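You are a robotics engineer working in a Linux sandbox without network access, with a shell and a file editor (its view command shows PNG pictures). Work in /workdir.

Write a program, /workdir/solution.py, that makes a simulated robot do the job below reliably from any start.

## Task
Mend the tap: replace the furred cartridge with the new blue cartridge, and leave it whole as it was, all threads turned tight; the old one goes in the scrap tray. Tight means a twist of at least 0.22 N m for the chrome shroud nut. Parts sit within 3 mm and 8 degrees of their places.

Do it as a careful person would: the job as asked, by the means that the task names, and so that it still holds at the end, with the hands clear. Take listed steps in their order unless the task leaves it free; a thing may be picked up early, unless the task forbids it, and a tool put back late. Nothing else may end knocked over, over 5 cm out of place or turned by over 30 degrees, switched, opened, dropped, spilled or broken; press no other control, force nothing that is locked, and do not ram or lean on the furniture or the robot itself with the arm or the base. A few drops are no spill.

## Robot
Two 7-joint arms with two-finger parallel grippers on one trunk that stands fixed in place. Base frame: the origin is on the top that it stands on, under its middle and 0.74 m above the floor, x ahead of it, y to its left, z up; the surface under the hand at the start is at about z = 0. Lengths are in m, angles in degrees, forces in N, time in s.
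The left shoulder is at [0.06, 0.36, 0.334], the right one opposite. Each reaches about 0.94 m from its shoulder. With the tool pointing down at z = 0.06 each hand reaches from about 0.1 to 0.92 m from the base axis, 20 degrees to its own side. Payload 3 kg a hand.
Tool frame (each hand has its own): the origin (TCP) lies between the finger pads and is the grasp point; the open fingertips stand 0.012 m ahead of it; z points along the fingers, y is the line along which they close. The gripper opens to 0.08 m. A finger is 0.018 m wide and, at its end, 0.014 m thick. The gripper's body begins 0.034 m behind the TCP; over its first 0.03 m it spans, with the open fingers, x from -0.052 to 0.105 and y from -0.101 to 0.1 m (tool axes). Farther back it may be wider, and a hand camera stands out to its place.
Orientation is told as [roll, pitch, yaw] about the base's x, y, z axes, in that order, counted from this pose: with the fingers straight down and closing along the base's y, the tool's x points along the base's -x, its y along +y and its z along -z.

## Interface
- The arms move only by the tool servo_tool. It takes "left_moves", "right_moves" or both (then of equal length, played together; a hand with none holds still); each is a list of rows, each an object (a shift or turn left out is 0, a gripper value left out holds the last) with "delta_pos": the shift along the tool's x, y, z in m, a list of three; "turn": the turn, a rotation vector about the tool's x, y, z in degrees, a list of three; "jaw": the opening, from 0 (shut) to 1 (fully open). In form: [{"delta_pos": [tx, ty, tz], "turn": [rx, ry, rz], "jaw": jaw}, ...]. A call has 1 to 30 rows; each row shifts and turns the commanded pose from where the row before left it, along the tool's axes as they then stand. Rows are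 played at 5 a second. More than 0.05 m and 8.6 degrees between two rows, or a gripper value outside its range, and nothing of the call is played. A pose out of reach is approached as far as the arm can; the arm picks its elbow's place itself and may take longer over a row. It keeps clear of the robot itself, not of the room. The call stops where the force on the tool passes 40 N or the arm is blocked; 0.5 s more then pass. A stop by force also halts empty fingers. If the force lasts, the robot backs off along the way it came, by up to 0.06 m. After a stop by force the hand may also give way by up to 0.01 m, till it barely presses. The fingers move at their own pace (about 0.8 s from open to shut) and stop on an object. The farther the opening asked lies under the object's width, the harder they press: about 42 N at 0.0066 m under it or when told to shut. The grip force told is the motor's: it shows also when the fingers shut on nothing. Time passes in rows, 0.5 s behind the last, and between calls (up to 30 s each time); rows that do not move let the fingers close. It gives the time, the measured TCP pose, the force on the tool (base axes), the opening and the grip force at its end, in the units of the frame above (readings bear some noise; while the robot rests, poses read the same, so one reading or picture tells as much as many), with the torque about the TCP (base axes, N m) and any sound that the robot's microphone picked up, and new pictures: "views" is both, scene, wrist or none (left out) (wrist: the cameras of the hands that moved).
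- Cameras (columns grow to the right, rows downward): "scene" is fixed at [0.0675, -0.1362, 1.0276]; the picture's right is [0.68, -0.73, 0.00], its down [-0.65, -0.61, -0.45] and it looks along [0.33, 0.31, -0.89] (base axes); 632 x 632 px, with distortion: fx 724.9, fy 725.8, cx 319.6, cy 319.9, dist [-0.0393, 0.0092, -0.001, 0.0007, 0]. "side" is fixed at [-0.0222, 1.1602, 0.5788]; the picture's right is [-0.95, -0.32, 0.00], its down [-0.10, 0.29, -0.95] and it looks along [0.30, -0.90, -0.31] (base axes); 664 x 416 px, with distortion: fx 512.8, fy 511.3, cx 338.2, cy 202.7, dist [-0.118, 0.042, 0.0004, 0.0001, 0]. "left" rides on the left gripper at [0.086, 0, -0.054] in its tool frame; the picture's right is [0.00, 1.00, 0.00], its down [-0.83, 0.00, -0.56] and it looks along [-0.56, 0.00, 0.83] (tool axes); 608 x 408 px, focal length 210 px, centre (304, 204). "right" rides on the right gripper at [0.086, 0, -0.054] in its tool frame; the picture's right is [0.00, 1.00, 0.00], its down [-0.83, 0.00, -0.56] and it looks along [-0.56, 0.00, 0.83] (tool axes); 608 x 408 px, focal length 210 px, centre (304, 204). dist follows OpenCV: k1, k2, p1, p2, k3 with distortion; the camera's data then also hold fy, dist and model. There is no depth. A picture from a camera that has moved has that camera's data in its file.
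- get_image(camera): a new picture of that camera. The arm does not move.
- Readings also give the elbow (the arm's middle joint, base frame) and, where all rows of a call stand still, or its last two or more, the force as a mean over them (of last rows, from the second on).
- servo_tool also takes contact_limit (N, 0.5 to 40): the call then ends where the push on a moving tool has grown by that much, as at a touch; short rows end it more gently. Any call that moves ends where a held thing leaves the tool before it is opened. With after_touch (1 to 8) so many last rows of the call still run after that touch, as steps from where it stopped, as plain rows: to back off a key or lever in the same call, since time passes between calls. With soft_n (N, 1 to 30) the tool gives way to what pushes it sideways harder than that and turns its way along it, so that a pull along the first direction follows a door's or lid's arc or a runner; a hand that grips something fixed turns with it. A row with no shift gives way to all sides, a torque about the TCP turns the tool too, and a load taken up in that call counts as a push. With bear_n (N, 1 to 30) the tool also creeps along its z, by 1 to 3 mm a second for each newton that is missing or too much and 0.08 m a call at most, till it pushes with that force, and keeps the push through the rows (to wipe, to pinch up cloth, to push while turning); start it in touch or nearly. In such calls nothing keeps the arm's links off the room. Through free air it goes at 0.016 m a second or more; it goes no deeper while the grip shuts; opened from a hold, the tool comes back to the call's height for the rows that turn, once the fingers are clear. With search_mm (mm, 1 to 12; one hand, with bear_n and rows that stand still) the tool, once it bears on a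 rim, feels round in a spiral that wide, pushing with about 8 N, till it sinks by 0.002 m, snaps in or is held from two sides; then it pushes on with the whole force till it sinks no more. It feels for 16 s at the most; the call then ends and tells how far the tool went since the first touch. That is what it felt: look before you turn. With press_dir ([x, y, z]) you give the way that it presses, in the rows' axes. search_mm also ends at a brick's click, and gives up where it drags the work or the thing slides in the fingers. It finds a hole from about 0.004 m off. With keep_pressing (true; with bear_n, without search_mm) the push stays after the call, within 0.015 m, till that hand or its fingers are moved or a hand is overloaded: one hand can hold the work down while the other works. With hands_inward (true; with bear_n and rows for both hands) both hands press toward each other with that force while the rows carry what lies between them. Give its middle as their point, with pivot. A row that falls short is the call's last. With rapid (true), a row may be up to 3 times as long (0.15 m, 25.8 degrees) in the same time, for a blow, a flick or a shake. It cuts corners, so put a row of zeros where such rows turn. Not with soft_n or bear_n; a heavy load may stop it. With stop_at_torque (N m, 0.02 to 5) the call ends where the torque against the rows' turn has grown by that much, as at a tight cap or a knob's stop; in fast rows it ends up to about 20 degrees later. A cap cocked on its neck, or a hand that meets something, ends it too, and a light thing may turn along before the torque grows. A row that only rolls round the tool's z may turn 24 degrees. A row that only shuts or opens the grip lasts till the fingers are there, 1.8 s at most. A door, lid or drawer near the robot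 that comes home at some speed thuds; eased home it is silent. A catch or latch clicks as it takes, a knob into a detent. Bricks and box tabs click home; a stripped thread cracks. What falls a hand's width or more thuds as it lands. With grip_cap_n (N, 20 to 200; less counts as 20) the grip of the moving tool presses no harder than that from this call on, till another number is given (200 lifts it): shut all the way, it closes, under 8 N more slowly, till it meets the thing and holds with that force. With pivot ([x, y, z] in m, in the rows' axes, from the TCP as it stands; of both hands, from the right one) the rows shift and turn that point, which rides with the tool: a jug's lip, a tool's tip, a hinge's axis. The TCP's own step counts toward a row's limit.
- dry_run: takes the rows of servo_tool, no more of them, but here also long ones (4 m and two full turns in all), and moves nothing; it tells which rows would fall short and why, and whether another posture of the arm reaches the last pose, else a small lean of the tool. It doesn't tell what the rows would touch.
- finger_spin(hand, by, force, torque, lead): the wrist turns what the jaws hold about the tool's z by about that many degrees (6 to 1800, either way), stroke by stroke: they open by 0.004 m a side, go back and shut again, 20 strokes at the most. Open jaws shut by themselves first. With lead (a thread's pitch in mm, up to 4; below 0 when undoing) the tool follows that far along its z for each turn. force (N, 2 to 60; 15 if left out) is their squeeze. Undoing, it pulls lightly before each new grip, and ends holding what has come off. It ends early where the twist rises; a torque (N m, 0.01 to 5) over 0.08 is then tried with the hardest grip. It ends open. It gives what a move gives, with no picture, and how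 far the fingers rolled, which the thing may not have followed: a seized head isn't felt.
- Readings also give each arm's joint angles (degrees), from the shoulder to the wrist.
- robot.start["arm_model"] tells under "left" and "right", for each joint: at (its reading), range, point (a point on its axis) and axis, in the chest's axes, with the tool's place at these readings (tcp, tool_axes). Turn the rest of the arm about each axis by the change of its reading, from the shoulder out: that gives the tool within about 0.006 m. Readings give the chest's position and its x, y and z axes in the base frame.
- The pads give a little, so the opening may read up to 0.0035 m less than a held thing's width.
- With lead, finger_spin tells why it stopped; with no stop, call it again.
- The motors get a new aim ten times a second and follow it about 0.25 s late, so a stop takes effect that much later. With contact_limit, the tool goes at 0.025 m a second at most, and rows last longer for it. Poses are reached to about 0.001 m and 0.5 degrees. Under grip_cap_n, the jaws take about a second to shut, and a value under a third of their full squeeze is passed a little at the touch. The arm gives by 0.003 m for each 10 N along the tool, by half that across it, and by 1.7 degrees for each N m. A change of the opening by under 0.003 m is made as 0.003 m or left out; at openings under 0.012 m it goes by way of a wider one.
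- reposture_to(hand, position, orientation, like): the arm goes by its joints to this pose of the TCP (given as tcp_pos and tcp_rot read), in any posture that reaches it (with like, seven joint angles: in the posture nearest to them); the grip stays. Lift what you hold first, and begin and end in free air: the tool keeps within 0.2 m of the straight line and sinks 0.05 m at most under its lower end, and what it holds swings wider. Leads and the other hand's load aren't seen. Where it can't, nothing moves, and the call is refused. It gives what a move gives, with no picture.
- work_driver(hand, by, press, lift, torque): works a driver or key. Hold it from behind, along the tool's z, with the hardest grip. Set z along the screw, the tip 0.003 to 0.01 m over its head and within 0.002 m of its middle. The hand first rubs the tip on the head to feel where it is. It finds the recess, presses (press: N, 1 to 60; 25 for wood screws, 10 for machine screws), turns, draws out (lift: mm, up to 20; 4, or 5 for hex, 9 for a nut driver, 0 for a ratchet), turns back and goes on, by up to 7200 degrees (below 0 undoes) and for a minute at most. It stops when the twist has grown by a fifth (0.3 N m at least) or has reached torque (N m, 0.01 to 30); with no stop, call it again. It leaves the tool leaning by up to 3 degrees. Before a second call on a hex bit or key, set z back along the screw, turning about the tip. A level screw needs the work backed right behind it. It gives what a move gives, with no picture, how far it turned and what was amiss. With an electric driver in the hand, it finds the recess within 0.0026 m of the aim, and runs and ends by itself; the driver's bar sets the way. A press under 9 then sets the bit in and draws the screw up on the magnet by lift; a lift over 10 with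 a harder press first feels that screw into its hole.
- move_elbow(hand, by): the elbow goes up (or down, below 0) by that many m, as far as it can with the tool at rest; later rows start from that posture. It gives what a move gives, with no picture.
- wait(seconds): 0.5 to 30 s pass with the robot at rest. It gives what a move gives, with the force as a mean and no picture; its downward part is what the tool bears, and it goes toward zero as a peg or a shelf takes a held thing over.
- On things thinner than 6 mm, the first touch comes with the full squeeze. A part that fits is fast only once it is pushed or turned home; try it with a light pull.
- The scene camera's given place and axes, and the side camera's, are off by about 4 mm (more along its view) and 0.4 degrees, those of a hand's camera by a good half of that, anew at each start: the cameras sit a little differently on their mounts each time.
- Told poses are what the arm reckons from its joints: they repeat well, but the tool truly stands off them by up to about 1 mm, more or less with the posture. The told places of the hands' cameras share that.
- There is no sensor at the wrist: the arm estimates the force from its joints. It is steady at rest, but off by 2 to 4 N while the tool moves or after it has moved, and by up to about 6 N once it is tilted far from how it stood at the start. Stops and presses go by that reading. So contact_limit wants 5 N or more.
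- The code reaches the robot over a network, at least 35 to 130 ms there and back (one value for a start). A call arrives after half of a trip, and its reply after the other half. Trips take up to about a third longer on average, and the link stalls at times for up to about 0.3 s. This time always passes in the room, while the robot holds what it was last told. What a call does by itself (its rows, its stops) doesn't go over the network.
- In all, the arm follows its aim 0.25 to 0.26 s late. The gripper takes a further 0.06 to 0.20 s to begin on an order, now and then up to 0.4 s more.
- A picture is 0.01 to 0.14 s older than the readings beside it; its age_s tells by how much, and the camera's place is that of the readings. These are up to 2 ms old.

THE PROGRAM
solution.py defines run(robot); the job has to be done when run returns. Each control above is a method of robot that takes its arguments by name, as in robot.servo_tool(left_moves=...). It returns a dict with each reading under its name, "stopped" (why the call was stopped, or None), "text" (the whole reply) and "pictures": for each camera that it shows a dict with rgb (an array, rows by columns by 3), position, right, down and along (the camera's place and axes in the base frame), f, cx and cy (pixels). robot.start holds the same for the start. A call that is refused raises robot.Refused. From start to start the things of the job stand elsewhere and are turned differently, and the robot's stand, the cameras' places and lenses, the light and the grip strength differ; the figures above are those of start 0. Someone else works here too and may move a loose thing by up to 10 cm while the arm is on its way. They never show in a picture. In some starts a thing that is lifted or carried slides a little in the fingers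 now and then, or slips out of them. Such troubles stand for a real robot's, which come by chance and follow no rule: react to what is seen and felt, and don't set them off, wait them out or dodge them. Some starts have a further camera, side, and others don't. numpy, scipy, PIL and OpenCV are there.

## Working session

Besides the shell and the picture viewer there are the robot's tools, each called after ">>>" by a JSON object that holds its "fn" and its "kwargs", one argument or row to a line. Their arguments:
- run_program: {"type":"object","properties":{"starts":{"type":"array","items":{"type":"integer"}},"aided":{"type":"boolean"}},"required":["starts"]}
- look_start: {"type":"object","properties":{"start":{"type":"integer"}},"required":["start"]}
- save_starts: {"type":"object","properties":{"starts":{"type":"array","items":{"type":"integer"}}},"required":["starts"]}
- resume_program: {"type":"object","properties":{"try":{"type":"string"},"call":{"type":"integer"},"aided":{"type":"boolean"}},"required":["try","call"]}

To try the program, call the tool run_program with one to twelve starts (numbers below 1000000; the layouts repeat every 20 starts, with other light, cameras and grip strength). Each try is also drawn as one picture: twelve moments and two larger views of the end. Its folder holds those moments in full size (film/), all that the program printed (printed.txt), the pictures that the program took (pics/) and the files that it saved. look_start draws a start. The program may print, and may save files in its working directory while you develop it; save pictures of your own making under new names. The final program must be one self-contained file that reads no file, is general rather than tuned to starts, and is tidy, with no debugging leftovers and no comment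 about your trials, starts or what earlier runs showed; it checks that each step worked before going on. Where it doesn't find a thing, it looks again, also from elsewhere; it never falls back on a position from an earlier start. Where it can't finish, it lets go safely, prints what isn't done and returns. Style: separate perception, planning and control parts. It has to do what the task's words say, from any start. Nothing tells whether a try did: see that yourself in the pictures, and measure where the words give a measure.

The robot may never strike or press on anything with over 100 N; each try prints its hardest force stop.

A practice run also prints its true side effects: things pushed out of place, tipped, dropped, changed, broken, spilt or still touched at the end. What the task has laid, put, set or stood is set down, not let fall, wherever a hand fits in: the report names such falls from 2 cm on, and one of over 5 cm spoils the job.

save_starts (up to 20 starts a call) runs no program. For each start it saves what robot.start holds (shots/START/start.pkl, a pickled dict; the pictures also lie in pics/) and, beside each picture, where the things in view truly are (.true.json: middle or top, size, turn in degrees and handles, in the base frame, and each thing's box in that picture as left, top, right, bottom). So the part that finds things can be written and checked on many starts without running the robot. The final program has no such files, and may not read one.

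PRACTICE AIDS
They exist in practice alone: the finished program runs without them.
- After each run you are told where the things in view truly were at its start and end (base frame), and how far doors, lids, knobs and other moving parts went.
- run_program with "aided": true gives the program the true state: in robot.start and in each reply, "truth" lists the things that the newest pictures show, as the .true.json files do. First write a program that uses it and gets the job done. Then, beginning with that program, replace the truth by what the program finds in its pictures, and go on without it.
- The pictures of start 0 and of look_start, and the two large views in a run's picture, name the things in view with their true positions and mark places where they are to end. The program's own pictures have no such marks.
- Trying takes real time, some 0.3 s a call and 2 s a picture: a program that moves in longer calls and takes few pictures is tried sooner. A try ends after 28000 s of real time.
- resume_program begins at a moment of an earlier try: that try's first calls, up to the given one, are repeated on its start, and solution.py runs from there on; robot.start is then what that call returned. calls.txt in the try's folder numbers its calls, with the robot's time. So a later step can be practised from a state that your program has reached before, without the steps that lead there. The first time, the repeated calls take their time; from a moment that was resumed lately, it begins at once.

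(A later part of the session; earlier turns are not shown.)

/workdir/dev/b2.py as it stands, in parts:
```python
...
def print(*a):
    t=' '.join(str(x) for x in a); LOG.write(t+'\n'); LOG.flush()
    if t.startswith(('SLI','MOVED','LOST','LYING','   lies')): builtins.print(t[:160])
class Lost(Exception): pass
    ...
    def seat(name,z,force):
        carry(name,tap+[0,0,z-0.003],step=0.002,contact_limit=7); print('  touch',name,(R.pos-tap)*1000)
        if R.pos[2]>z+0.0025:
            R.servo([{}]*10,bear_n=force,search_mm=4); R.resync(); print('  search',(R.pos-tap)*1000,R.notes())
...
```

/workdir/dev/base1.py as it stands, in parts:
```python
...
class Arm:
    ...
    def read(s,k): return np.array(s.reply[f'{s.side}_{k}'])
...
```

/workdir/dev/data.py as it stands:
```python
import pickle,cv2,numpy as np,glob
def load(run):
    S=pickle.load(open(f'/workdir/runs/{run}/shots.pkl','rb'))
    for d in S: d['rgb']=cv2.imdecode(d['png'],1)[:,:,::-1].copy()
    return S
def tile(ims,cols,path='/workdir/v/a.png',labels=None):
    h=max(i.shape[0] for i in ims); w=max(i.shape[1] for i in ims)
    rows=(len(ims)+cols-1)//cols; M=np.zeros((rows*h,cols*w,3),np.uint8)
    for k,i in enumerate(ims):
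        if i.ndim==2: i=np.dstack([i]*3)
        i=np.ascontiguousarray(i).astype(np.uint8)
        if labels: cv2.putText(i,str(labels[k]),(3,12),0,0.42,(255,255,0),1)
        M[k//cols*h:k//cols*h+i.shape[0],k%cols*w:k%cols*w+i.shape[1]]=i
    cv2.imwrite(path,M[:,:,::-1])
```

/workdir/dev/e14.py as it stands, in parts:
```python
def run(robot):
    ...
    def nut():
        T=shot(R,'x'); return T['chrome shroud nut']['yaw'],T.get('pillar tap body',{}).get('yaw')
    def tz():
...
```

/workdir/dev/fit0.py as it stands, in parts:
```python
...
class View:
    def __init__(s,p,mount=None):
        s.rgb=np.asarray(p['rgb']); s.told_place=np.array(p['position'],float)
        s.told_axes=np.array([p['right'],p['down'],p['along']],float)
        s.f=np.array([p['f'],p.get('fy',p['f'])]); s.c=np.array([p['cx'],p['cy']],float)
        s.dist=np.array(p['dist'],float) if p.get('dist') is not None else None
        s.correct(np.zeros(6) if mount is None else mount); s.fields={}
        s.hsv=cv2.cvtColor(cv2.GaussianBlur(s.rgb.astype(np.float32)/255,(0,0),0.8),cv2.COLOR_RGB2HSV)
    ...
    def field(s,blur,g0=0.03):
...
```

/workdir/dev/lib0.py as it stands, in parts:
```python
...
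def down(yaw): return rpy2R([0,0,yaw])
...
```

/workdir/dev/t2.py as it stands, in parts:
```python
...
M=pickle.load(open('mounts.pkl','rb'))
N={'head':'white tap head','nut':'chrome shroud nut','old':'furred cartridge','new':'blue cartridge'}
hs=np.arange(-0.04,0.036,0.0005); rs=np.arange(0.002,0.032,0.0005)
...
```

View /workdir/v/a.png

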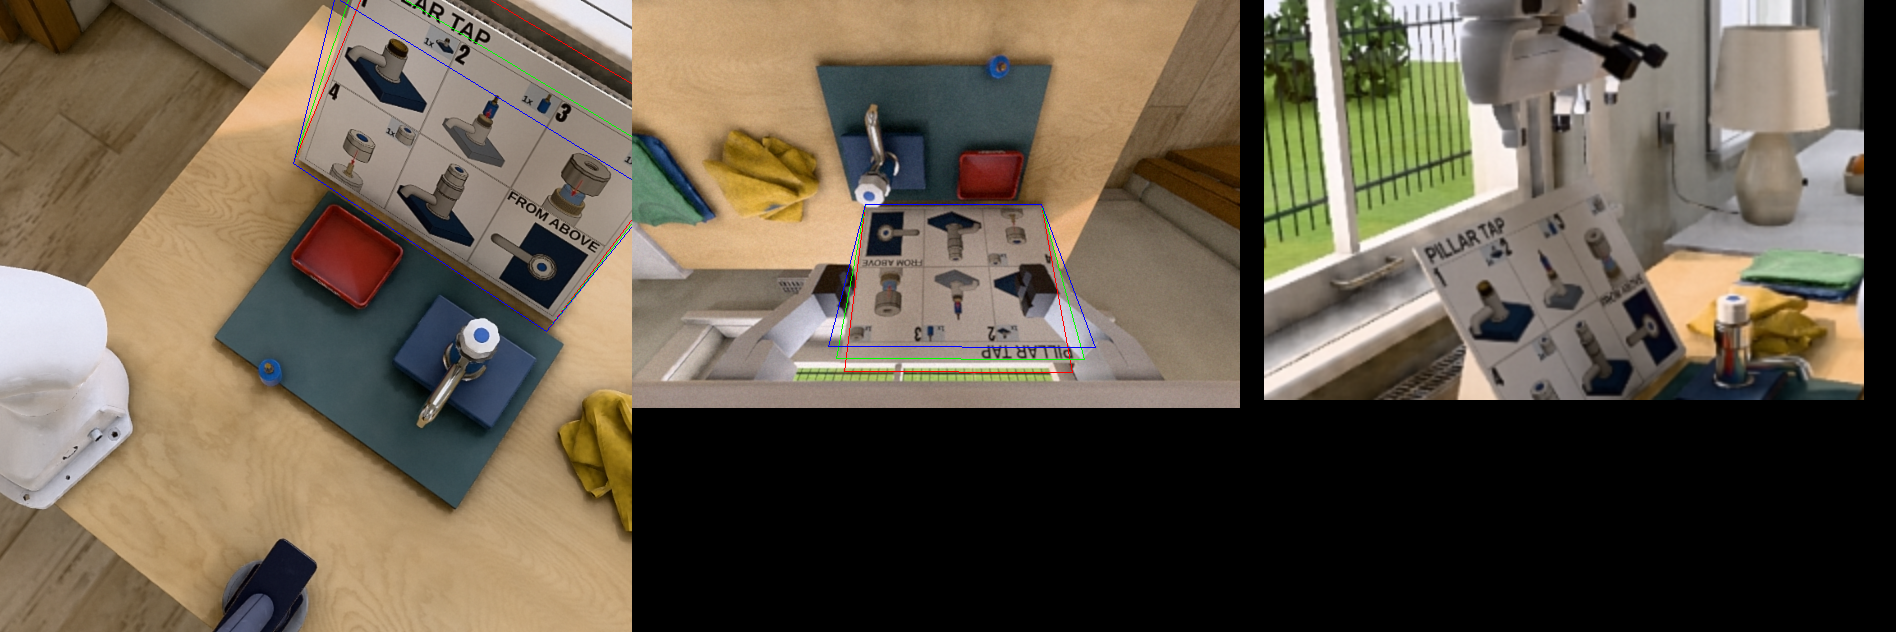

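```bash
cd /workdir/dev; cat > p0_head.py <<'E'
"""Mend the tap: head off, shroud nut off, furred cartridge into the scrap tray,
blue cartridge in, nut tight, head pressed home.

The right hand does the work and finds everything with its own camera.
Lengths are in metres, angles in degrees, places in the base frame.
"""
from dataclasses import dataclass, field, replace
from itertools import islice

import cv2
import numpy as np
from scipy.optimize import least_squares
from scipy.spatial.transform import Rotation

# ======================================================================
# Geometry and the sizes of things
# ======================================================================

UP = np.array([0.0, 0.0, 1.0])
EAST, NORTH = np.eye(3)[:2]

BOARD_SIZE, BOARD_TOP = (0.26, 0.38), 0.012
PLATE_SIZE, PLATE_TOP = (0.11, 0.15), 0.032        # the tap's foot
SPOUT_SIZE, SPOUT_TOP = (0.12, 0.03), 0.085
TRAY_SIZE, TRAY_FLOOR, TRAY_RIM = (0.12, 0.10), 0.016, 0.034
TAP_RADIUS, TAP_TOP = 0.026, 0.151
THREAD_PITCH, THREAD_RISE = 0.0015, 0.0046         # of the shroud nut
HEAD_LOBES = 8


def unit(v):
    return v / np.maximum(np.linalg.norm(v, axis=-1, keepdims=True), 1e-9)


def wrap(angle, period=360.0):
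    return (angle + period / 2) % period - period / 2


def heading(v):
    return np.degrees(np.arctan2(v[..., 1], v[..., 0]))


def direction(yaw):
    a = np.radians(yaw)
    return np.stack([np.cos(a), np.sin(a), np.zeros_like(a)], -1)


def apart(p, q):
    """Distance as seen from above."""
    return np.hypot(p[..., 0] - q[..., 0], p[..., 1] - q[..., 1])


def at_height(p, z):
    p = np.array(p, float)
    p[..., 2] = z
    return p


def grid(*axes):
    return np.stack(np.meshgrid(*axes, indexing="ij"), -1).reshape(-1, len(axes))


def square_of_points(centre, reach, step):
    side = np.arange(-reach, reach + 1e-9, step)
    return centre + grid(side, side, [0.0])


@dataclass(frozen=True)
class Pose:
    """Where a round part is: its middle, the way its top points, and how well that fits the pictures."""
    centre: np.ndarray
    axis: np.ndarray = field(default_factory=UP.copy)
    score: float = 0.0

    @property
    def lean(self):
        return float(np.degrees(np.arccos(np.clip(self.axis[2], -1, 1))))


@dataclass(frozen=True)
class Rectangle:
    centre: np.ndarray
    yaw: float
    size: tuple

    def local(self, p):
        return (p - self.centre) @ direction(self.yaw + np.array([0.0, 90.0])).T

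    def outside(self, p):
        """How far p lies outside, seen from above; negative inside."""
        return (np.abs(self.local(p)) - np.array(self.size) / 2).max(-1)


E
cat > p1_perception.py <<'E'
# ======================================================================
# Perception
# ======================================================================

ROWS_ABOVE_FINGERS, ROWS_ABOVE_LOAD, ALL_ROWS = 255, 205, 378


def board_colour(h, s, v):
    return (h > 150) & (h < 208) & (s > 0.12) & (v < 0.75)


def table_colour(h, s, v):
    return (h > 15) & (h < 65) & (s > 0.12) & (s < 0.58) & (v > 0.4)


def tray_colour(h, s, v):
    return ((h > 325) | (h < 16)) & (s > 0.42) & (v > 0.15)


def blue_colour(h, s, v):
    return (h > 200) & (h < 235) & (s > 0.55) & (v > 0.2)


def not_blue(h, s, v):
    return ~blue_colour(h, s, v)


def white_colour(h, s, v):
    return (s < 0.25) & (v > 0.42)


def any_colour(h, s, v):
    return np.ones_like(h, bool)


class View:
    """A picture of the hand camera. Only its upper rows count: the hand hides the rest."""

    def __init__(self, picture, mount, rows=ROWS_ABOVE_FINGERS):
        self.rgb = np.asarray(picture["rgb"], np.float32)
        self.hsv = cv2.cvtColor(cv2.GaussianBlur(self.rgb / 255, (0, 0), 0.8), cv2.COLOR_RGB2HSV)
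        self.rows = rows
        self.focal = float(picture["f"])
        self.middle = np.array([picture["cx"], picture["cy"]], np.float32)
        self.told_place = np.array(picture["position"], float)
        self.told_axes = np.array([picture["right"], picture["down"], picture["along"]], float)
        self.remount(mount)
        self._edges = {}

    def remount(self, mount):
        """Correct the told camera pose by a shift and a turn in the camera's own axes."""
        self.place = self.told_place + mount[:3] @ self.told_axes
        self.axes = Rotation.from_rotvec(mount[3:]).as_matrix() @ self.told_axes

    def project(self, points):
        q = (points - self.place.astype(points.dtype)) @ self.axes.T.astype(points.dtype)
        return q[..., :2] / np.maximum(q[..., 2:], 1e-3) * self.focal + self.middle

    def shows(self, points, border=0):
        u, v = np.moveaxis(self.project(points), -1, 0)
        return (u > border) & (u < self.rgb.shape[1] - border) & (v > border) & (v < self.rows - border)

    @staticmethod
    def sample(image, pixels):
        """The image's values at a table of pixels; zero beyond its border."""
        pixels = np.ascontiguousarray(pixels, np.float32)
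        return np.concatenate([cv2.remap(image, pixels[i:i + 30000], None, cv2.INTER_LINEAR)
                               for i in range(0, len(pixels), 30000)])

    def coloured(self, colour, points):
        """How much each of a table of points has that colour, from 0 to 1."""
        mask = colour(*np.moveaxis(self.hsv[:self.rows], -1, 0)).astype(np.float32)
        return self.sample(mask, self.project(points))

    def edges(self, blur):
        """Each pixel's edge direction as a doubled-angle vector, about 1 long on any clear edge."""
        if blur not in self._edges:
            tone = cv2.GaussianBlur(np.log(self.rgb[:self.rows] + 25), (0, 0), 0.7)
            gx, gy = cv2.Sobel(tone, -1, 1, 0, scale=1 / 8), cv2.Sobel(tone, -1, 0, 1, scale=1 / 8)
            xx, yy, xy = (gx * gx).mean(2), (gy * gy).mean(2), (gx * gy).mean(2)
            ridge = cv2.dilate(xx + yy, np.ones((3, 3))) + 0.03 ** 2
            vectors = np.dstack([yy - xx, -2 * xy]) / ridge[..., None]
            self._edges[blur] = cv2.GaussianBlur(vectors, (0, 0), blur) * np.float32(np.hypot(1, blur))
        return self._edges[blur]

    def along_edges(self, points, tangents, weights, blur):
        """For each row of points: how well the curve through them follows the picture's edges."""
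        pixels = self.project(points)
        x, y = np.moveaxis(self.project(points + np.float32(1e-3) * tangents) - pixels, -1, 0)
        length = np.hypot(x, y) + 1e-9
        edge = self.sample(self.edges(blur), pixels)
        agreement = (edge[..., 0] * (x * x - y * y) + edge[..., 1] * 2 * x * y) / length
        return (agreement * weights).sum(1) / ((length * weights).sum(1) + 1e-9)


class Outline:
    """The edges of a turned shape: a stack of drums (from, to, radius) and circles (height, radius) on its ends."""
    FLANK, RIM, CIRCLE = range(3)

    def __init__(self, drums, circles=(), spacing=0.004):
        def ring(height, radius, kind, facing, gap):
            count = max(6, round(2 * np.pi * radius / gap))
            return [(height, radius, 2 * np.pi * (i + 0.5) / count, kind, facing) for i in range(count)]

        points = ring(drums[0][0], drums[0][2], self.RIM, -1, spacing)
        for low, high, radius in drums:
            count = max(2, round((high - low) / spacing))
            points += [(low + (high - low) * (i + 0.5) / count, radius, side, self.FLANK, 0)
                       for i in range(count) for side in (-1, 1)]
            points += ring(high, radius, self.RIM, 1, spacing)
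        for height, radius in circles:
            points += ring(height, radius, self.CIRCLE, np.sign(height), spacing / 2)
        self.height, self.radius, self.angle, self.kind, self.facing = np.array(points, np.float32).T

    def match(self, view, centres, axes, blur):
        """How well the outline follows the view's edges in each of many poses."""
        centres = np.asarray(centres, np.float32)
        axes = np.broadcast_to(np.asarray(axes, np.float32), centres.shape)
        to_eye = view.place.astype(np.float32) - centres
        eye_height = (to_eye * axes).sum(-1, keepdims=True)
        to_eye = to_eye - eye_height * axes
        eye_range = np.linalg.norm(to_eye, axis=-1, keepdims=True) + 1e-6
        near = (to_eye / eye_range)[:, None]
        axes = axes[:, None]
        across = np.cross(axes, near)
        grazing = np.minimum(self.radius / eye_range, 1)
        flank = self.kind == self.FLANK
        cos = np.where(flank, grazing, np.cos(self.angle))[..., None]
        sin = np.where(flank, self.angle * np.sqrt(1 - grazing ** 2), np.sin(self.angle))[..., None]
        faces_eye = self.facing * (eye_height - self.height) > 0.15 * eye_range
        visible = np.where(flank, grazing < 1, faces_eye | ((self.kind == self.RIM) & (cos[..., 0] > grazing)))
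        points = centres[:, None] + self.height[:, None] * axes + self.radius[:, None] * (cos * near + sin * across)
        tangents = np.where(flank[:, None], axes, cos * across - sin * near)
        return view.along_edges(points, tangents, visible, blur)


class Part:
    """A round part of the tap. Heights count along its axis from its middle; the first drum is its body."""

    def __init__(self, name, drums, circles, colour, seat, grip, mounted=None):
        self.name, self.drums, self.colour = name, drums, colour
        self.seat = seat                    # height of its middle over the table when it is home
        self.grip = grip                    # where the hand takes it from above
        self.radius, self.half = drums[0][2], -drums[0][0]
        self.outline = Outline(drums, circles)
        self.sketch = Outline(drums, circles, spacing=0.009)
        self.mounted = mounted or self.outline

    def extent(self, axis):
        """How far it reaches below its middle with its top pointing that way."""
        level = np.hypot(axis[0], axis[1])
        return max(radius * level - h * axis[2] for *ends, radius in self.drums for h in ends)

    def match(self, views, centres, axes, blur, outline=None):
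        """How much the views look like this part in each of many poses: edges, less what its colour lacks."""
        centres = np.asarray(centres, np.float32)
        body = centres + np.asarray(axes, np.float32) * np.float32(np.mean(self.drums[0][:2]))
        skin = body[:, None] + (0.65 * self.radius * direction(np.arange(0, 360, 45))).astype(np.float32)
        return np.mean([(outline or self.outline).match(view, centres, axes, blur)
                        - 0.6 * np.maximum(0, 0.6 - view.coloured(self.colour, skin).mean(1))
                        for view in views], 0)


SPINDLE = [(0.006, 0.015, 0.0055), (0.015, 0.03, 0.0038)]
BRASS_RING = (-0.018, -0.006, 0.0185)
CARTRIDGE = [(-0.03, 0.006, 0.0139)] + SPINDLE
CARTRIDGE_IN_TAP = Outline([BRASS_RING, (-0.006, 0.006, 0.0139)] + SPINDLE)

HEAD = Part("head", [(-0.0145, 0.013, 0.0205)], [(0.0147, 0.0088)], white_colour, 0.1365, 0.002)
NUT = Part("shroud nut", [(-0.0145, 0.0145, 0.0245)], [(0.0138, 0.0068), (-0.0145, 0.0195)],
           any_colour, 0.1045, 0.0035)
OLD = Part("furred cartridge", CARTRIDGE, [], not_blue, 0.108, 0.007, CARTRIDGE_IN_TAP)
NEW = Part("blue cartridge", CARTRIDGE, [], blue_colour, 0.108, 0.007, CARTRIDGE_IN_TAP)
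BORE = Part("empty bore", [(-0.006, 0.006, BRASS_RING[2])], [(0.006, 0.0148)], any_colour, 0.096, 0.0)


def find_rectangle(view, colour, size, height):
    """The patch of that colour which, laid on that height, is a rectangle of that size; or None."""
    cell = 0.002
    xs, ys = np.arange(0.0, 0.8, cell), np.arange(-0.5, 0.7, cell)
    mask = view.coloured(colour, grid(xs, ys, [height]).reshape(len(xs), len(ys), 3)) > 0.5
    mask = cv2.morphologyEx(mask.astype(np.uint8), cv2.MORPH_OPEN, np.ones((4, 4)))
    contours, _ = cv2.findContours(mask, cv2.RETR_EXTERNAL, cv2.CHAIN_APPROX_SIMPLE)
    for contour in sorted(contours, key=cv2.contourArea, reverse=True)[:4]:
        (x, y), sides, yaw = cv2.minAreaRect(np.ascontiguousarray(contour[..., ::-1]))
        for found, turn in ((sides, 0), (sides[::-1], 90)):
            if np.abs(np.array(found) * cell - size).max() < 0.013:
                return Rectangle(np.array([xs[0] + x * cell, ys[0] + y * cell, 0]), wrap(yaw + turn, 180), size)
    return None


def find_bare(view, board, points, radius):
    """Which of the points have nothing but plain board or plain table within that radius."""
    patch = square_of_points(np.zeros(3), radius, radius / 4)
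    patch = points[:, None] + patch[np.linalg.norm(patch, axis=1) <= radius * 1.01]
    edge = board.outside(patch)
    patch = at_height(patch, np.where(edge < 0, BOARD_TOP, 0.0))
    plain = np.where(edge < 0, view.coloured(board_colour, patch), view.coloured(table_colour, patch)) > 0.5
    return ((plain | (np.abs(edge) < 0.009)) & view.shows(patch)).mean(1) > 0.97


def refine(score, pose, shifts, turns=()):
    """Climb score(centres, axes, blur) from a pose that may vary by about these shifts and rotation vectors."""
    rng = np.random.default_rng(0)
    shifts, turns = np.reshape(shifts, (-1, 3)), np.reshape(turns, (-1, 3))
    count = 60 * (len(shifts) + len(turns))
    for scale, blur in ((1, 1.5), (0.7, 1.5), (0.4, 0.9), (0.25, 0.6), (0.12, 0.6), (0.06, 0.6)):
        steps = scale * rng.normal(size=(count, len(shifts) + len(turns)))
        steps[0] = 0
        centres = pose.centre + steps[:, :len(shifts)] @ shifts
        axes = Rotation.from_rotvec(steps[:, len(shifts):] @ turns, degrees=True).apply(pose.axis)
        scores = score(centres, axes, blur)
        best = scores.argmax()
        pose = Pose(centres[best], axes[best], float(scores[best]))
    return pose


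def fit_on_tap(part, views, near, reach, rises=(0.0,)):
    """The best fit of the part upright on a tap within reach of that place, at these heights over its seat."""
    def score(centres, axes, blur):
        return part.match(views, centres, axes, blur, part.mounted)

    points = square_of_points(near, reach, 0.0015 if reach < 0.03 else 0.003)
    points = np.concatenate([at_height(points, part.seat + rise) for rise in rises])
    shifts = [0.0015 * EAST, 0.0015 * NORTH] + [0.0015 * UP] * (len(rises) > 1)
    return refine(score, Pose(points[score(points, UP, 1.5).argmax()]), shifts)


def fit_loose(part, views, points, floors, count):
    """The best few distinct fits of the part standing or lying at these points, each on its floor."""
    def score(centres, axes, blur):
        return part.match(views, centres, axes, blur)

    ways_up = [UP] + [-UP] * (part.half < part.radius) + list(direction(np.arange(0, 360, 15)))
    centres = np.array([at_height(points, floors + part.extent(axis)) for axis in ways_up])
    scores = np.array([part.match(views, c, axis, 2.0, part.sketch) for c, axis in zip(centres, ways_up)])
    fits = []
    for _ in range(count):
        way, i = np.unravel_index(scores.argmax(), scores.shape)
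        pose = Pose(centres[way, i], ways_up[way])
        fits.append(refine(score, pose, [0.002 * EAST, 0.002 * NORTH], [6 * UP] * (abs(pose.axis[2]) < 0.5)))
        alike = np.array(ways_up) @ pose.axis > 0.7
        scores[np.ix_(alike, apart(points, pose.centre) < 0.008)] = -1
    return sorted(fits, key=lambda fit: -fit.score)


def fit_askew(part, views, pose):
    """The best fit near that pose for a part that may lean on something."""
    level = unit(np.cross(pose.axis, UP if abs(pose.axis[2]) < 0.9 else EAST))
    turns = [12 * level, 12 * np.cross(level, pose.axis)]
    for _ in range(2):
        pose = refine(lambda *poses: part.match(views, *poses), pose, 0.003 * np.eye(3), turns)
    return pose


def fit_held(part, view, pose, closing):
    """Where a held part is now: it may have slid down or across, or tipped about the line of the grip."""
    def score(centres, axes, blur):
        sideways = apart(centres, pose.centre) / 0.003
        tipped = np.linalg.norm(axes - pose.axis, axis=-1) / np.radians(8)
        return part.match([view], centres, axes, blur) - 0.03 * (np.hypot(1, sideways) + np.hypot(1, tipped) - 2)

    slid = pose.centre - np.arange(-0.004, 0.022, 0.0007)[:, None] * UP
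    start = Pose(slid[score(slid, pose.axis, 1.5).argmax()], pose.axis)
    return refine(score, start, [0.0012 * UP, 0.0012 * np.cross(closing, UP)], [3 * closing])


def lobe_yaw(views, pose):
    """The heading of one of the lobes of the upright head."""
    yaws = np.arange(0, 360 / HEAD_LOBES, 1.0)
    around = np.arange(0, 360, 3.0)
    phase = np.radians(HEAD_LOBES * (around - yaws[:, None]))[..., None]
    out, ahead = direction(around), direction(around + 90)
    points = pose.centre + HEAD.drums[0][1] * UP + (0.0203 + 0.0008 * np.cos(phase)) * out
    tangents = ahead - HEAD_LOBES * 0.0008 / 0.0203 * np.sin(phase) * out
    return float(yaws[sum(view.along_edges(points, tangents, 1.0, 0.6) for view in views).argmax()])


def calibrate(views, near):
    """The camera's error on its mount, and the tap's place, from views all round the head."""
    pixels = [view.project(fit_on_tap(HEAD, [view], near, 0.012).centre + HEAD.half * UP) for view in views]

    def misfit(x):
        for view in views:
            view.remount(x[2:])
        seen = np.ravel([view.project(np.array([x[0], x[1], TAP_TOP])) for view in views])
        return np.r_[(seen - np.ravel(pixels)) / 0.4, x[2:5] / 0.002, x[5:] / 0.004]

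    best = least_squares(misfit, np.r_[near[:2], np.zeros(6)], x_scale=1e-3, loss="soft_l1", f_scale=2).x
    misfit(best)
    return best[2:], np.array([best[0], best[1], 0.0])


E
cat > per.py <<'E'
exec(open('/workdir/dev/p0_head.py').read()+open('/workdir/dev/p1_perception.py').read())
E
cat > t3.py <<'E'
from data import *
from per import *
import time
np.set_printoptions(precision=2,suppress=True,linewidth=200)
N={'head':('white tap head',HEAD),'nut':('chrome shroud nut',NUT),'old':('furred cartridge',OLD),'new':('blue cartridge',NEW)}
Z=np.zeros(6); H={}; TAP={}
for r in sorted(glob.glob('../runs/01[67]*')):
    r=r.split('/')[-1]; S=load(r); T={}
    for d in S[:8]: T.update(d['truth'])
    tap=np.array(T['white tap head']['centre'])*[1,1,0]
    v=View(S[1],Z); b=find_rectangle(v,board_colour,BOARD_SIZE,BOARD_TOP); t=find_rectangle(v,tray_colour,TRAY_SIZE,0.03)
    t0=time.time(); h=fit_on_tap(HEAD,[v],b.centre,0.2); t1=time.time()-t0
    V=[View(d,Z) for d in S if d['tag']=='calib']; m,p=calibrate(V+[v],h.centre)
    print(r,'board',(b.centre-tap-[-.03,.095,0])[:2]*1000,round(b.yaw,1),'tray',(t.centre-T['scrap tray']['centre'])[:2]*1000,round(wrap(t.yaw-T['scrap tray']['yaw'],180),1),'head',(h.centre-tap)[:2]*1000,round(h.score,2),round(t1,1),'cal',(p-tap)[:2]*1000,'lobe',[lobe_yaw([x],Pose(at_height(p,HEAD.seat))) for x in V])
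    for d in S:
        k=d['tag'].split('_')
        if k[0]=='held' and N[k[1]][0] in d['truth']:
            n,part=N[k[1]]; c=np.array(d['truth'][n]['centre'])-[0,0,0.0005*(k[1]=='head')]+[0,0,0.0003*(k[1]=='nut')]
            if np.linalg.norm(c-d['tcp'])>0.025 or d['width']<0.02: continue
            f=fit_held(part,View(d,m,ALL_ROWS),Pose(d['tcp']-part.grip*UP),d['rot'][:,1])
            H.setdefault(k[1],[]).append(np.r_[d['rot'].T@(f.centre-c)*1000,f.lean,f.score])
        if k[0]=='tap':
            vv=View(d,m); o=[fit_on_tap(q,[vv],tap,0.008) for q in(HEAD,NUT,OLD,NEW,BORE)]
            i={'nut':1,'done':1,'old':2,'new':3}[k[1]]; tt=np.array(d['truth'][['','chrome shroud nut','furred cartridge','blue cartridge'][i]]['centre'])
            TAP.setdefault(k[1],[]).append(np.r_[[x.score for x in o],(o[i].centre-tt)[:2]*1000])
for k,A in H.items(): A=np.array(A); print(k,len(A),'mean',A.mean(0),'std',A.std(0),'min',A.min(0),'max',A.max(0))
for k,A in TAP.items(): A=np.array(A); print(k,len(A),'min',A.min(0),'max',A.max(0))
E
python t3.py
```

```text
016_start1 board [2. 1.] 0.0 tray [ 5.04 -1.32] -1.5 head [ 0.29 -2.34] 0.61 0.4 cal [-0.32  0.43] lobe [22.0, 23.0, 22.0, 22.0, 22.0, 23.0]
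016_start2 board [-2.  3.] 0.0 tray [-0.84  2.1 ] 0.2 head [-3.84  1.48] 0.66 0.3 cal [-0.64  0.32] lobe [23.0, 24.0, 23.0, 23.0, 22.0, 23.0]
016_start3 board [-1.  0.] 0.0 tray [2. 0.] 0.0 head [-0.64 -2.53] 0.61 0.3 cal [-0.39  0.05] lobe [23.0, 22.0, 23.0, 23.0, 22.0, 22.0]
017_start4 board [1. 0.] 0.0 tray [0.41 0.84] -0.2 head [ 0.18 -0.96] 0.58 0.3 cal [-0.64  0.44] lobe [23.0, 23.0, 23.0, 22.0, 23.0, 23.0]
017_start5 board [1. 1.] 0.0 tray [0. 0.] 0.0 head [0.5  1.29] 0.65 0.4 cal [ 1.  -0.5] lobe [23.0, 23.0, 22.0, 22.0, 22.0, 23.0]
017_start6 board [-1.  0.] 0.0 tray [-0.22  0.53] -0.4 head [-1.23 -2.54] 0.63 0.3 cal [0.22 0.04] lobe [22.0, 23.0, 22.0, 22.0, 22.0, 23.0]
017_start7 board [-1.  2.] 0.0 tray [-0.89  2.44] 1.1 head [-2.01  0.67] 0.63 0.3 cal [0.03 0.74] lobe [23.0, 23.0, 22.0, 23.0, 23.0, 23.0]
017_start8 board [-1. -3.] 0.0 tray [ 0. -3.] 0.0 head [-1.54 -5.09] 0.66 0.4 cal [0.34 0.05] lobe [23.0, 23.0, 23.0, 23.0, 22.0, 23.0]
017_start9 board [2. 5.] 0.0 tray [2.62 4.48] -0.1 head [0.63 3.71] 0.64 0.3 cal [0.42 0.61] lobe [23.0, 22.0, 23.0, 23.0, 23.0, 22.0]
head 45 mean [-0.81  0.02 -0.06  1.08  0.48] std [0.93 0.34 0.64 0.53 0.07] min [-2.62 -0.63 -1.16  0.02  0.29] max [1.64 0.7  1.13 2.04 0.63]
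nut 45 mean [-0.57  0.07  0.16  0.62  0.36] std [1.01 0.58 0.59 0.63 0.05] min [-2.21 -1.01 -1.64  0.01  0.22] max [2.53 1.41 1.55 3.64 0.44]
old 32 mean [-1.99  0.18  0.81  2.77  0.32] std [1.53 0.39 1.08 1.99 0.05] min [-4.83 -0.8  -1.18  0.08  0.19] max [0.61 1.07 3.12 7.85 0.39]
new 21 mean [-2.91  0.03  2.    1.61  0.41] std [1.33 0.32 1.58 1.12 0.07] min [-4.85 -0.46 -0.99  0.03  0.26] max [0.15 0.81 5.26 4.88 0.52]
nut 9 min [ 0.08  0.35  0.1  -0.26  0.11 -0.55 -0.31] max [0.2  0.47 0.21 0.05 0.16 0.79 0.84]
old 9 min [-0.08  0.19  0.41  0.05  0.29 -0.64 -0.96] max [0.08 0.27 0.47 0.11 0.4  1.41 1.02]
new 7 min [-0.28  0.2   0.2   0.41  0.39 -1.24 -1.29] max [-0.19  0.29  0.25  0.45  0.45  1.75  1.02]
done 6 min [-0.27  0.34  0.11 -0.24  0.1  -0.74 -1.68] max [0.15 0.41 0.22 0.08 0.18 0.67 0.76]
```

```bash
cd /workdir/dev; python - <<'E'
s=open('p1_perception.py').read()
i=s.index('def find_bare'); j=s.index('def refine(')
s=s[:i]+'''def find_plain(views, board):
    """Which cells of the map show plain board or plain table in at least one view."""
    edge = board.outside(MAP)
    floor = at_height(MAP, np.where(edge < 0, BOARD_TOP, 0.0))
    plain = np.abs(edge) < 0.01
    for view in views:
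        plain |= np.where(edge < 0, view.coloured(board_colour, floor), view.coloured(table_colour, floor)) > 0.5
    return cv2.medianBlur(plain.astype(np.uint8), 5) > 0


'''+s[j:]
i=s.index('def fit_held'); j=s.index('def lobe_yaw')
s=s[:i]+'''def fit_slide(part, view, centre):
    """How far a held upright part has slid down in the fingers from that place."""
    slides = np.arange(-0.003, 0.024, 0.0003)
    return float(slides[part.match([view], centre - slides[:, None] * UP, UP, 0.9).argmax()])


'''+s[j:]
i=s.index('    cell = 0.002\n'); j=s.index('def find_plain')
s=s[:i]+'''    mask = (view.coloured(colour, at_height(MAP, height)) > 0.5).astype(np.uint8)
    mask = cv2.morphologyEx(mask, cv2.MORPH_OPEN, np.ones((3, 3)))
    contours, _ = cv2.findContours(mask, cv2.RETR_EXTERNAL, cv2.CHAIN_APPROX_SIMPLE)
    for contour in sorted(contours, key=cv2.contourArea, reverse=True)[:4]:
        (i, j), sides, yaw = cv2.minAreaRect(np.ascontiguousarray(contour[..., ::-1]))
        for found, turn in ((sides, 0), (sides[::-1], 90)):
            if np.abs((np.array(found) + 1) * CELL - size).max() < 0.013:
                return Rectangle(MAP[0, 0] + CELL * np.array([i, j, 0]), wrap(yaw + turn, 180), size)
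    return None


'''+s[j:]
s=s.replace('''    def match(self, views, centres, axes, blur, outline=None):''','''    @property
    def opening(self):
        """The opening of the fingers that passes round it."""
        return 2 * self.radius + 0.018

    def match(self, views, centres, axes, blur, outline=None):''')
s=s.replace("0.108, 0.007, CARTRIDGE_IN_TAP","0.108, 0.0075, CARTRIDGE_IN_TAP")
open('p1_perception.py','w').write(s)
s=open('p0_head.py').read()
s=s.replace('''@dataclass(frozen=True)
class Pose:''','''CELL = 0.003
MAP = grid(-0.1 + CELL * np.arange(300), -0.5 + CELL * np.arange(400), [0.0]).reshape(300, 400, 3)


def on_map(cells, points):
    """What the cells of a map of the table hold under these points."""
    index = np.rint((points[..., :2] - MAP[0, 0, :2]) / CELL).astype(int)
    return cells[index[..., 0].clip(0, len(MAP) - 1), index[..., 1].clip(0, MAP.shape[1] - 1)]


@dataclass(frozen=True)
class Pose:''')
open('p0_head.py','w').write(s)
E
cat > p2_planning.py <<'E'
# ======================================================================
# Planning
# ======================================================================

FINGER_TIP = 0.012                        # ahead of the TCP
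CAMERA_BACK, CAMERA_UP = 0.086, 0.054     # of the camera from the TCP, with the hand straight down
OWN_SHOULDER, OTHER_SHOULDER = np.array([0.06, -0.36, 0.0]), np.array([0.06, 0.36, 0.0])
TILT_RANGE = (-40, 62)                    # at which the fingers get near the table before the hand's body
GRASP_TILTS = (0, 15, -15, 23, -23, 30, -30, 38, -38, 45, 52, 56)


def attitude(yaw, tilt):
    """The tool's axes: straight down, with the wrist leaning by tilt toward the heading yaw."""
    return Rotation.from_euler("ZY", [yaw, 180 + tilt], degrees=True).as_matrix()


@dataclass(frozen=True)
class Stance:
    """A pose of the hand. Its yaw isn't wrapped, so it also tells how far the wrist is wound."""
    at: np.ndarray
    yaw: float
    tilt: float = 0.0

    @property
    def axes(self):
        return attitude(self.yaw, self.tilt)

    def shifted(self, by):
        return replace(self, at=self.at + by)

    def at_height(self, z):
        return replace(self, at=at_height(self.at, z))

    def toward(self, other, share):
        return Stance(self.at + share * (other.at - self.at), self.yaw + share * (other.yaw - self.yaw),
                      self.tilt + share * (other.tilt - self.tilt))


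@dataclass(frozen=True)
class Hold:
    """How a part sits in the hand: its middle in the tool's axes, and its lean with the hand straight down."""
    part: Part
    offset: np.ndarray
    lean: float

    @classmethod
    def of(cls, part, pose, stance):
        lean = np.degrees(np.arctan2(pose.axis @ direction(stance.yaw), pose.axis[2]))
        return cls(part, (pose.centre - stance.at) @ stance.axes * [1, 0, 1], lean - stance.tilt)

    def pose(self, stance):
        return Pose(stance.at + stance.axes @ self.offset, -attitude(stance.yaw, stance.tilt + self.lean)[:, 2])

    def below_hand(self, yaw, tilt):
        """From the TCP to the point under the part's middle on which it would rest."""
        pose = self.pose(Stance(np.zeros(3), yaw, tilt))
        return pose.centre - self.part.extent(pose.axis) * UP


def mid_yaw(p):
    """The hand's yaw at p with the wrist in the middle of its range."""
    return heading(p - OWN_SHOULDER) + 45


def unwound(yaw, p):
    return mid_yaw(p) + wrap(yaw - mid_yaw(p))


def reach_margin(at, yaw, tilt):
    """Roughly how far the hand is within its reach; the robot's dry run has the last word."""
    wrist = at + 0.22 * np.sin(np.radians(tilt)) * direction(yaw)
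    return np.min([apart(wrist, OTHER_SHOULDER) - 0.215, apart(at, OTHER_SHOULDER) - 0.12,
                   apart(wrist, OWN_SHOULDER) - 0.27, 0.81 - apart(wrist, OWN_SHOULDER),
                   apart(wrist, np.zeros(3)) - 0.12, (152 - np.abs(yaw - mid_yaw(at))) / 400], 0)


def hand_points(opening):
    """Points on the fingers, the gripper's body, the camera and the wrist, in the tool's axes."""
    across = np.linspace(-0.101, 0.101, 19)
    front = [(-0.052, -0.045), (0.099, -0.052), (0.105, -0.065)] + [(x, -0.034) for x in np.linspace(-0.044, 0.078, 11)]
    back = [(x, z) for x in (-0.056, 0.105) for z in (-0.08, -0.1, -0.12)]
    body = [(x, y, z) for x, z in front + back for y in across if x < 0.06 or abs(y) < 0.06]
    fingers = [(x, side * (opening / 2 + share * (0.014 + 0.9 * max(0, -0.004 - z))), z)
               for z in np.linspace(-0.034, FINGER_TIP, 7) for x in (-0.009, 0.009)
               for side in (-1, 1) for share in (0, 0.5, 1)]
    wrist = [0.08 * direction(a) + z * UP for a in np.arange(0.0, 360, 15) for z in np.arange(-0.28, -0.12, 0.03)]
    return np.array(body + fingers + wrist)


def clearance(heights, points):
    return (points[..., 2] - on_map(heights, points)).min(-1)


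@dataclass
class Layout:
    """What is known of the work place."""
    board: Rectangle
    tray: Rectangle
    tap: np.ndarray
    plain: np.ndarray                               # the map's cells that show bare board or table
    stack: list                                     # what is on the tap, from below
    loose: dict = field(default_factory=dict)       # the other parts' poses

    @property
    def plate(self):
        return Rectangle(self.tap, self.board.yaw, PLATE_SIZE)

    @property
    def spout(self):
        return Rectangle(self.tap - SPOUT_SIZE[0] / 2 * direction(self.board.yaw), self.board.yaw, SPOUT_SIZE)

    def lift(self, part):
        self.loose.pop(part, None)
        if part in self.stack:
            self.stack.remove(part)

    def lay(self, part, pose):
        self.lift(part)
        self.loose[part] = pose
        self.plain |= apart(MAP, pose.centre) < 0.05

    def mount(self, part):
        self.lift(part)
        self.stack.append(part)

    def floor(self, points, margin=0.0):
        """The height on which a part would rest at these points, with every surface grown by the margin."""
        return np.max([(self.board.outside(points) < margin) * BOARD_TOP,
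                       (self.tray.outside(points) < margin) * TRAY_FLOOR,
                       (self.plate.outside(points) < margin) * PLATE_TOP], 0)

    def heights(self, without=None, tray_filled=False):
        """A map of how high the hand has to stay."""
        margin, top = 0.005, self.stack[-1]
        from_tray = self.tray.outside(MAP)
        behind = self.board.local(MAP)[..., 0] - BOARD_SIZE[0] / 2
        solids = [(np.abs(from_tray + 0.003) < 0.003 + margin, TRAY_RIM),
                  ((from_tray < 0) & tray_filled, TRAY_FLOOR + 2 * OLD.half),
                  (self.spout.outside(MAP) < margin, SPOUT_TOP),
                  (apart(MAP, self.tap) < TAP_RADIUS + margin, top.seat + top.half),
                  (apart(MAP, self.tap) < 0.012, max(part.seat + part.half for part in self.stack)),
                  (~self.plain & (self.board.outside(MAP) > 0), 0.07),           # cloth and other clutter
                  (behind > 0.005, np.clip(2.1 * behind, 0, 0.27))]              # the leaflet
        for part, pose in self.loose.items():
            if part is not without:
                solids += [(apart(MAP, pose.centre + h * pose.axis) < radius + margin,
                            pose.centre[2] + h * pose.axis[2] + radius * np.hypot(*pose.axis[:2]))
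                           for low, high, radius in part.drums for h in np.linspace(low, high, 3)]
        return np.max([self.floor(MAP, margin)] + [where * (z + 0.003) for where, z in solids], 0)

    def resting_places(self, points):
        """The points with their floors; those near an edge come twice, once for each side."""
        low, high = self.floor(points, -0.006), self.floor(points, 0.006)
        return np.concatenate([points, points[high > low]]), np.concatenate([low, high[high > low]])

    def free_spots(self, part):
        """Places on bare board or table with room for the part, the handiest first."""
        room = int(2 * (part.half + part.radius / 2 + 0.004) / CELL) | 1
        bare = cv2.erode(self.plain.astype(np.uint8), cv2.getStructuringElement(cv2.MORPH_ELLIPSE, (room, room)))
        spots = MAP[::3, ::3][bare[::3, ::3] > 0]
        edge = self.board.outside(spots)
        good = (np.abs(edge) > max(part.half, part.radius) + 0.005) & (edge < 0.12)
        for thing in (self.tray, self.plate, self.spout):
            good &= thing.outside(spots) > 0.04
        for other, pose in self.loose.items():
            good &= (apart(spots, pose.centre) > 0.075) | (other is part)
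        spots = at_height(spots[good], self.floor(spots[good]))
        ease = reach_margin(spots, mid_yaw(spots), 0.0)
        order = np.argsort(apart(spots, self.tap) + 3 * np.maximum(0, 0.08 - ease))
        return spots[order][ease[order] > 0.02]


def plan_route(start, goal, heights, hold=None):
    """Up, across and down, no higher than needed to clear everything on the way."""
    points = hand_points(0.08)
    if hold is not None:
        size = max(hold.part.radius, hold.part.half * abs(np.sin(np.radians(hold.lean))))
        points = np.vstack([points, grid([-size, 0, size], [-size, 0, size], [hold.offset[2] + hold.part.half])])
    level = 0.0
    for share in np.linspace(0, 1, 40):
        stance = start.toward(goal, share).at_height(0.0)
        swept = points @ stance.axes.T + stance.at
        level = max(level, 0.025 - clearance(heights, swept), 0.1 - swept[:, 2].min())
    return [start.at_height(max(level, start.at[2])), goal.at_height(max(level, goal.at[2])), goal]


def plan_looks(point, height, yaw, heights):
    """Stances at that height from which the camera has a clear view of the point, the best near that yaw first."""
    options = []
    for at in square_of_points(at_height(point, height), 0.16, 0.02):
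        for turn in np.arange(-150.0, 151, 30):
            eye = at - CAMERA_BACK * direction(yaw + turn) + CAMERA_UP * UP
            ahead, aside = direction(yaw + turn + np.array([0, 90])) @ (point - eye) / (eye[2] - point[2])
            if 0.12 < ahead < 0.72 and abs(aside) < 0.7:
                options.append((np.hypot(ahead - 0.45, aside) + abs(turn) / 150, at, yaw + turn, eye))
    for _, at, turned, eye in sorted(options, key=lambda option: option[0]):
        stance = Stance(at, unwound(turned, at))
        sight = point + np.linspace(0, 1, 30)[:, None] * (eye - point)
        sight = sight[apart(sight, point) > 0.04]
        if (reach_margin(at, stance.yaw, 0.0) > 0.01 and (not len(sight) or clearance(heights, sight) > 0)
                and clearance(heights, hand_points(0.08) @ stance.axes.T + at) > 0.015):
            yield stance


def plan_grasps(part, pose, heights, yaw, tilts=GRASP_TILTS):
    """Stances that take the part across its body, the least tilted and nearest to that yaw first."""
    hand = hand_points(part.opening)
    on_end = abs(pose.axis[2]) > 0.985
    yaws = yaw + np.arange(0.0, 360, 10) if on_end else heading(pose.axis) + np.array([0.0, 180])
    yaws = sorted(unwound(yaws, pose.centre), key=lambda turned: abs(turned - yaw))
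    for tilt in tilts:
        along = part.grip if pose.lean < 10 and tilt == 0 else part.drums[0][1] - 0.009
        options = []
        for turned in yaws:
            stance = Stance(pose.centre + along * pose.axis, turned, tilt)
            rise = max(0.0, 0.002 - clearance(heights, hand @ stance.axes.T + stance.at))
            margin = reach_margin(stance.at, turned, tilt)
            if rise < 0.007 and margin > 0:
                options.append((rise > 0.002, -min(margin, 0.04), len(options), stance.shifted(rise * UP)))
        yield from (option[-1] for option in sorted(options))


def plan_set_downs(hold, tilt, spots, heights, yaw):
    """Stances with that tilt that rest the held part on one of the spots, in the order of the spots."""
    options = []
    for turn in np.arange(-180.0, 180, 15):
        at = spots - hold.below_hand(yaw + turn, tilt)
        turned = unwound(yaw + turn, at)
        hand = hand_points(hold.part.opening) @ attitude(yaw + turn, tilt).T
        good = np.flatnonzero(reach_margin(at, turned, tilt) > 0.01)
        good = good[clearance(heights, at[good, None] + hand) > 0.0005]
        options += [(i + abs(turn) / 5, Stance(at[i], turned[i], tilt)) for i in good]
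    return (stance for _, stance in sorted(options, key=lambda option: option[0]))


def righting_tilts(hold):
    """The leans in which the held part can be set down, the nearest to upright first, and the hand's tilt for each."""
    tilts = [(abs(lean), wrap(lean - hold.lean)) for lean in (0, 90, -90, 180)]
    return [(lean, tilt) for lean, tilt in tilts if TILT_RANGE[0] <= tilt <= TILT_RANGE[1]]


def leads_on(hold, stance, heights):
    """Whether a part that is set down so can be taken up again, and brought nearer to upright unless it is."""
    pose = hold.pose(stance)
    if pose.lean < 10:
        return any(plan_grasps(hold.part, pose, heights, stance.yaw, tilts=[0]))
    return any(lean < pose.lean - 45 for grasp in plan_grasps(hold.part, pose, heights, stance.yaw)
               if reach_margin(grasp.at, grasp.yaw, grasp.tilt) > 0.05
               for lean, _ in righting_tilts(Hold.of(hold.part, pose, grasp)))


def plan_moves(part, pose, layout, yaw):
    """Pairs of a grasp and a set-down that bring an awkward part nearer to upright, else to a better place."""
    heights = layout.heights(without=part, tray_filled=OLD in layout.stack)
    spots = layout.free_spots(part)
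    options = [(lean, order, grasp, tilt)
               for order, grasp in enumerate(plan_grasps(part, pose, layout.heights(without=part), yaw))
               for lean, tilt in righting_tilts(Hold.of(part, pose, grasp)) if lean < pose.lean + 45]
    for _, _, grasp, tilt in sorted(options, key=lambda option: option[:2]):
        hold = Hold.of(part, pose, grasp)
        set_downs = (stance for stance in islice(plan_set_downs(hold, tilt, spots, heights, grasp.yaw), 0, 2000, 7)
                     if leads_on(hold, stance, heights))
        yield grasp, set_downs


def plan_scrapping(hold, layout):
    """Stances that rest the held part in the tray: in its middle and untipped if that is in reach."""
    heights = layout.heights(without=hold.part)
    spots = square_of_points(at_height(layout.tray.centre, TRAY_FLOOR), 0.04, 0.01)
    spots = spots[layout.tray.outside(spots) < -hold.part.half + 0.002]
    spots = spots[np.argsort(apart(spots, layout.tray.centre))]
    for _, tilt in sorted(righting_tilts(hold), key=lambda option: abs(option[1]))[:1]:
        for tip in (0, 15, -15, 30, -30):
            yield from islice(plan_set_downs(hold, tilt + tip, spots, heights, mid_yaw(layout.tray.centre)), 0, 60, 4)


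E
python - <<'E'
exec(open('/workdir/dev/p0_head.py').read()+open('/workdir/dev/p1_perception.py').read()+open('/workdir/dev/p2_planning.py').read())
DOWN=np.diag([-1.,1.,-1.])
def att(yaw,tilt=0.): return Rotation.from_euler('z',yaw,degrees=True).as_matrix()@DOWN@Rotation.from_euler('y',tilt,degrees=True).as_matrix()
print(np.abs(att(33,21)-attitude(33,21)).max(), len(hand_points(0.05)))
for t in (-60,-50,-40,-30,0,45,55,65,75): print(t,(-(hand_points(0.05)@attitude(0,t).T)[:,2].min()).round(4))
E
```

```text
1.1102230246251565e-16 552
-60 0.0597
-50 0.0424
-40 0.0241
-30 0.0149
0 0.012
45 0.0148
55 0.0168
65 0.0281
75 0.0436
```

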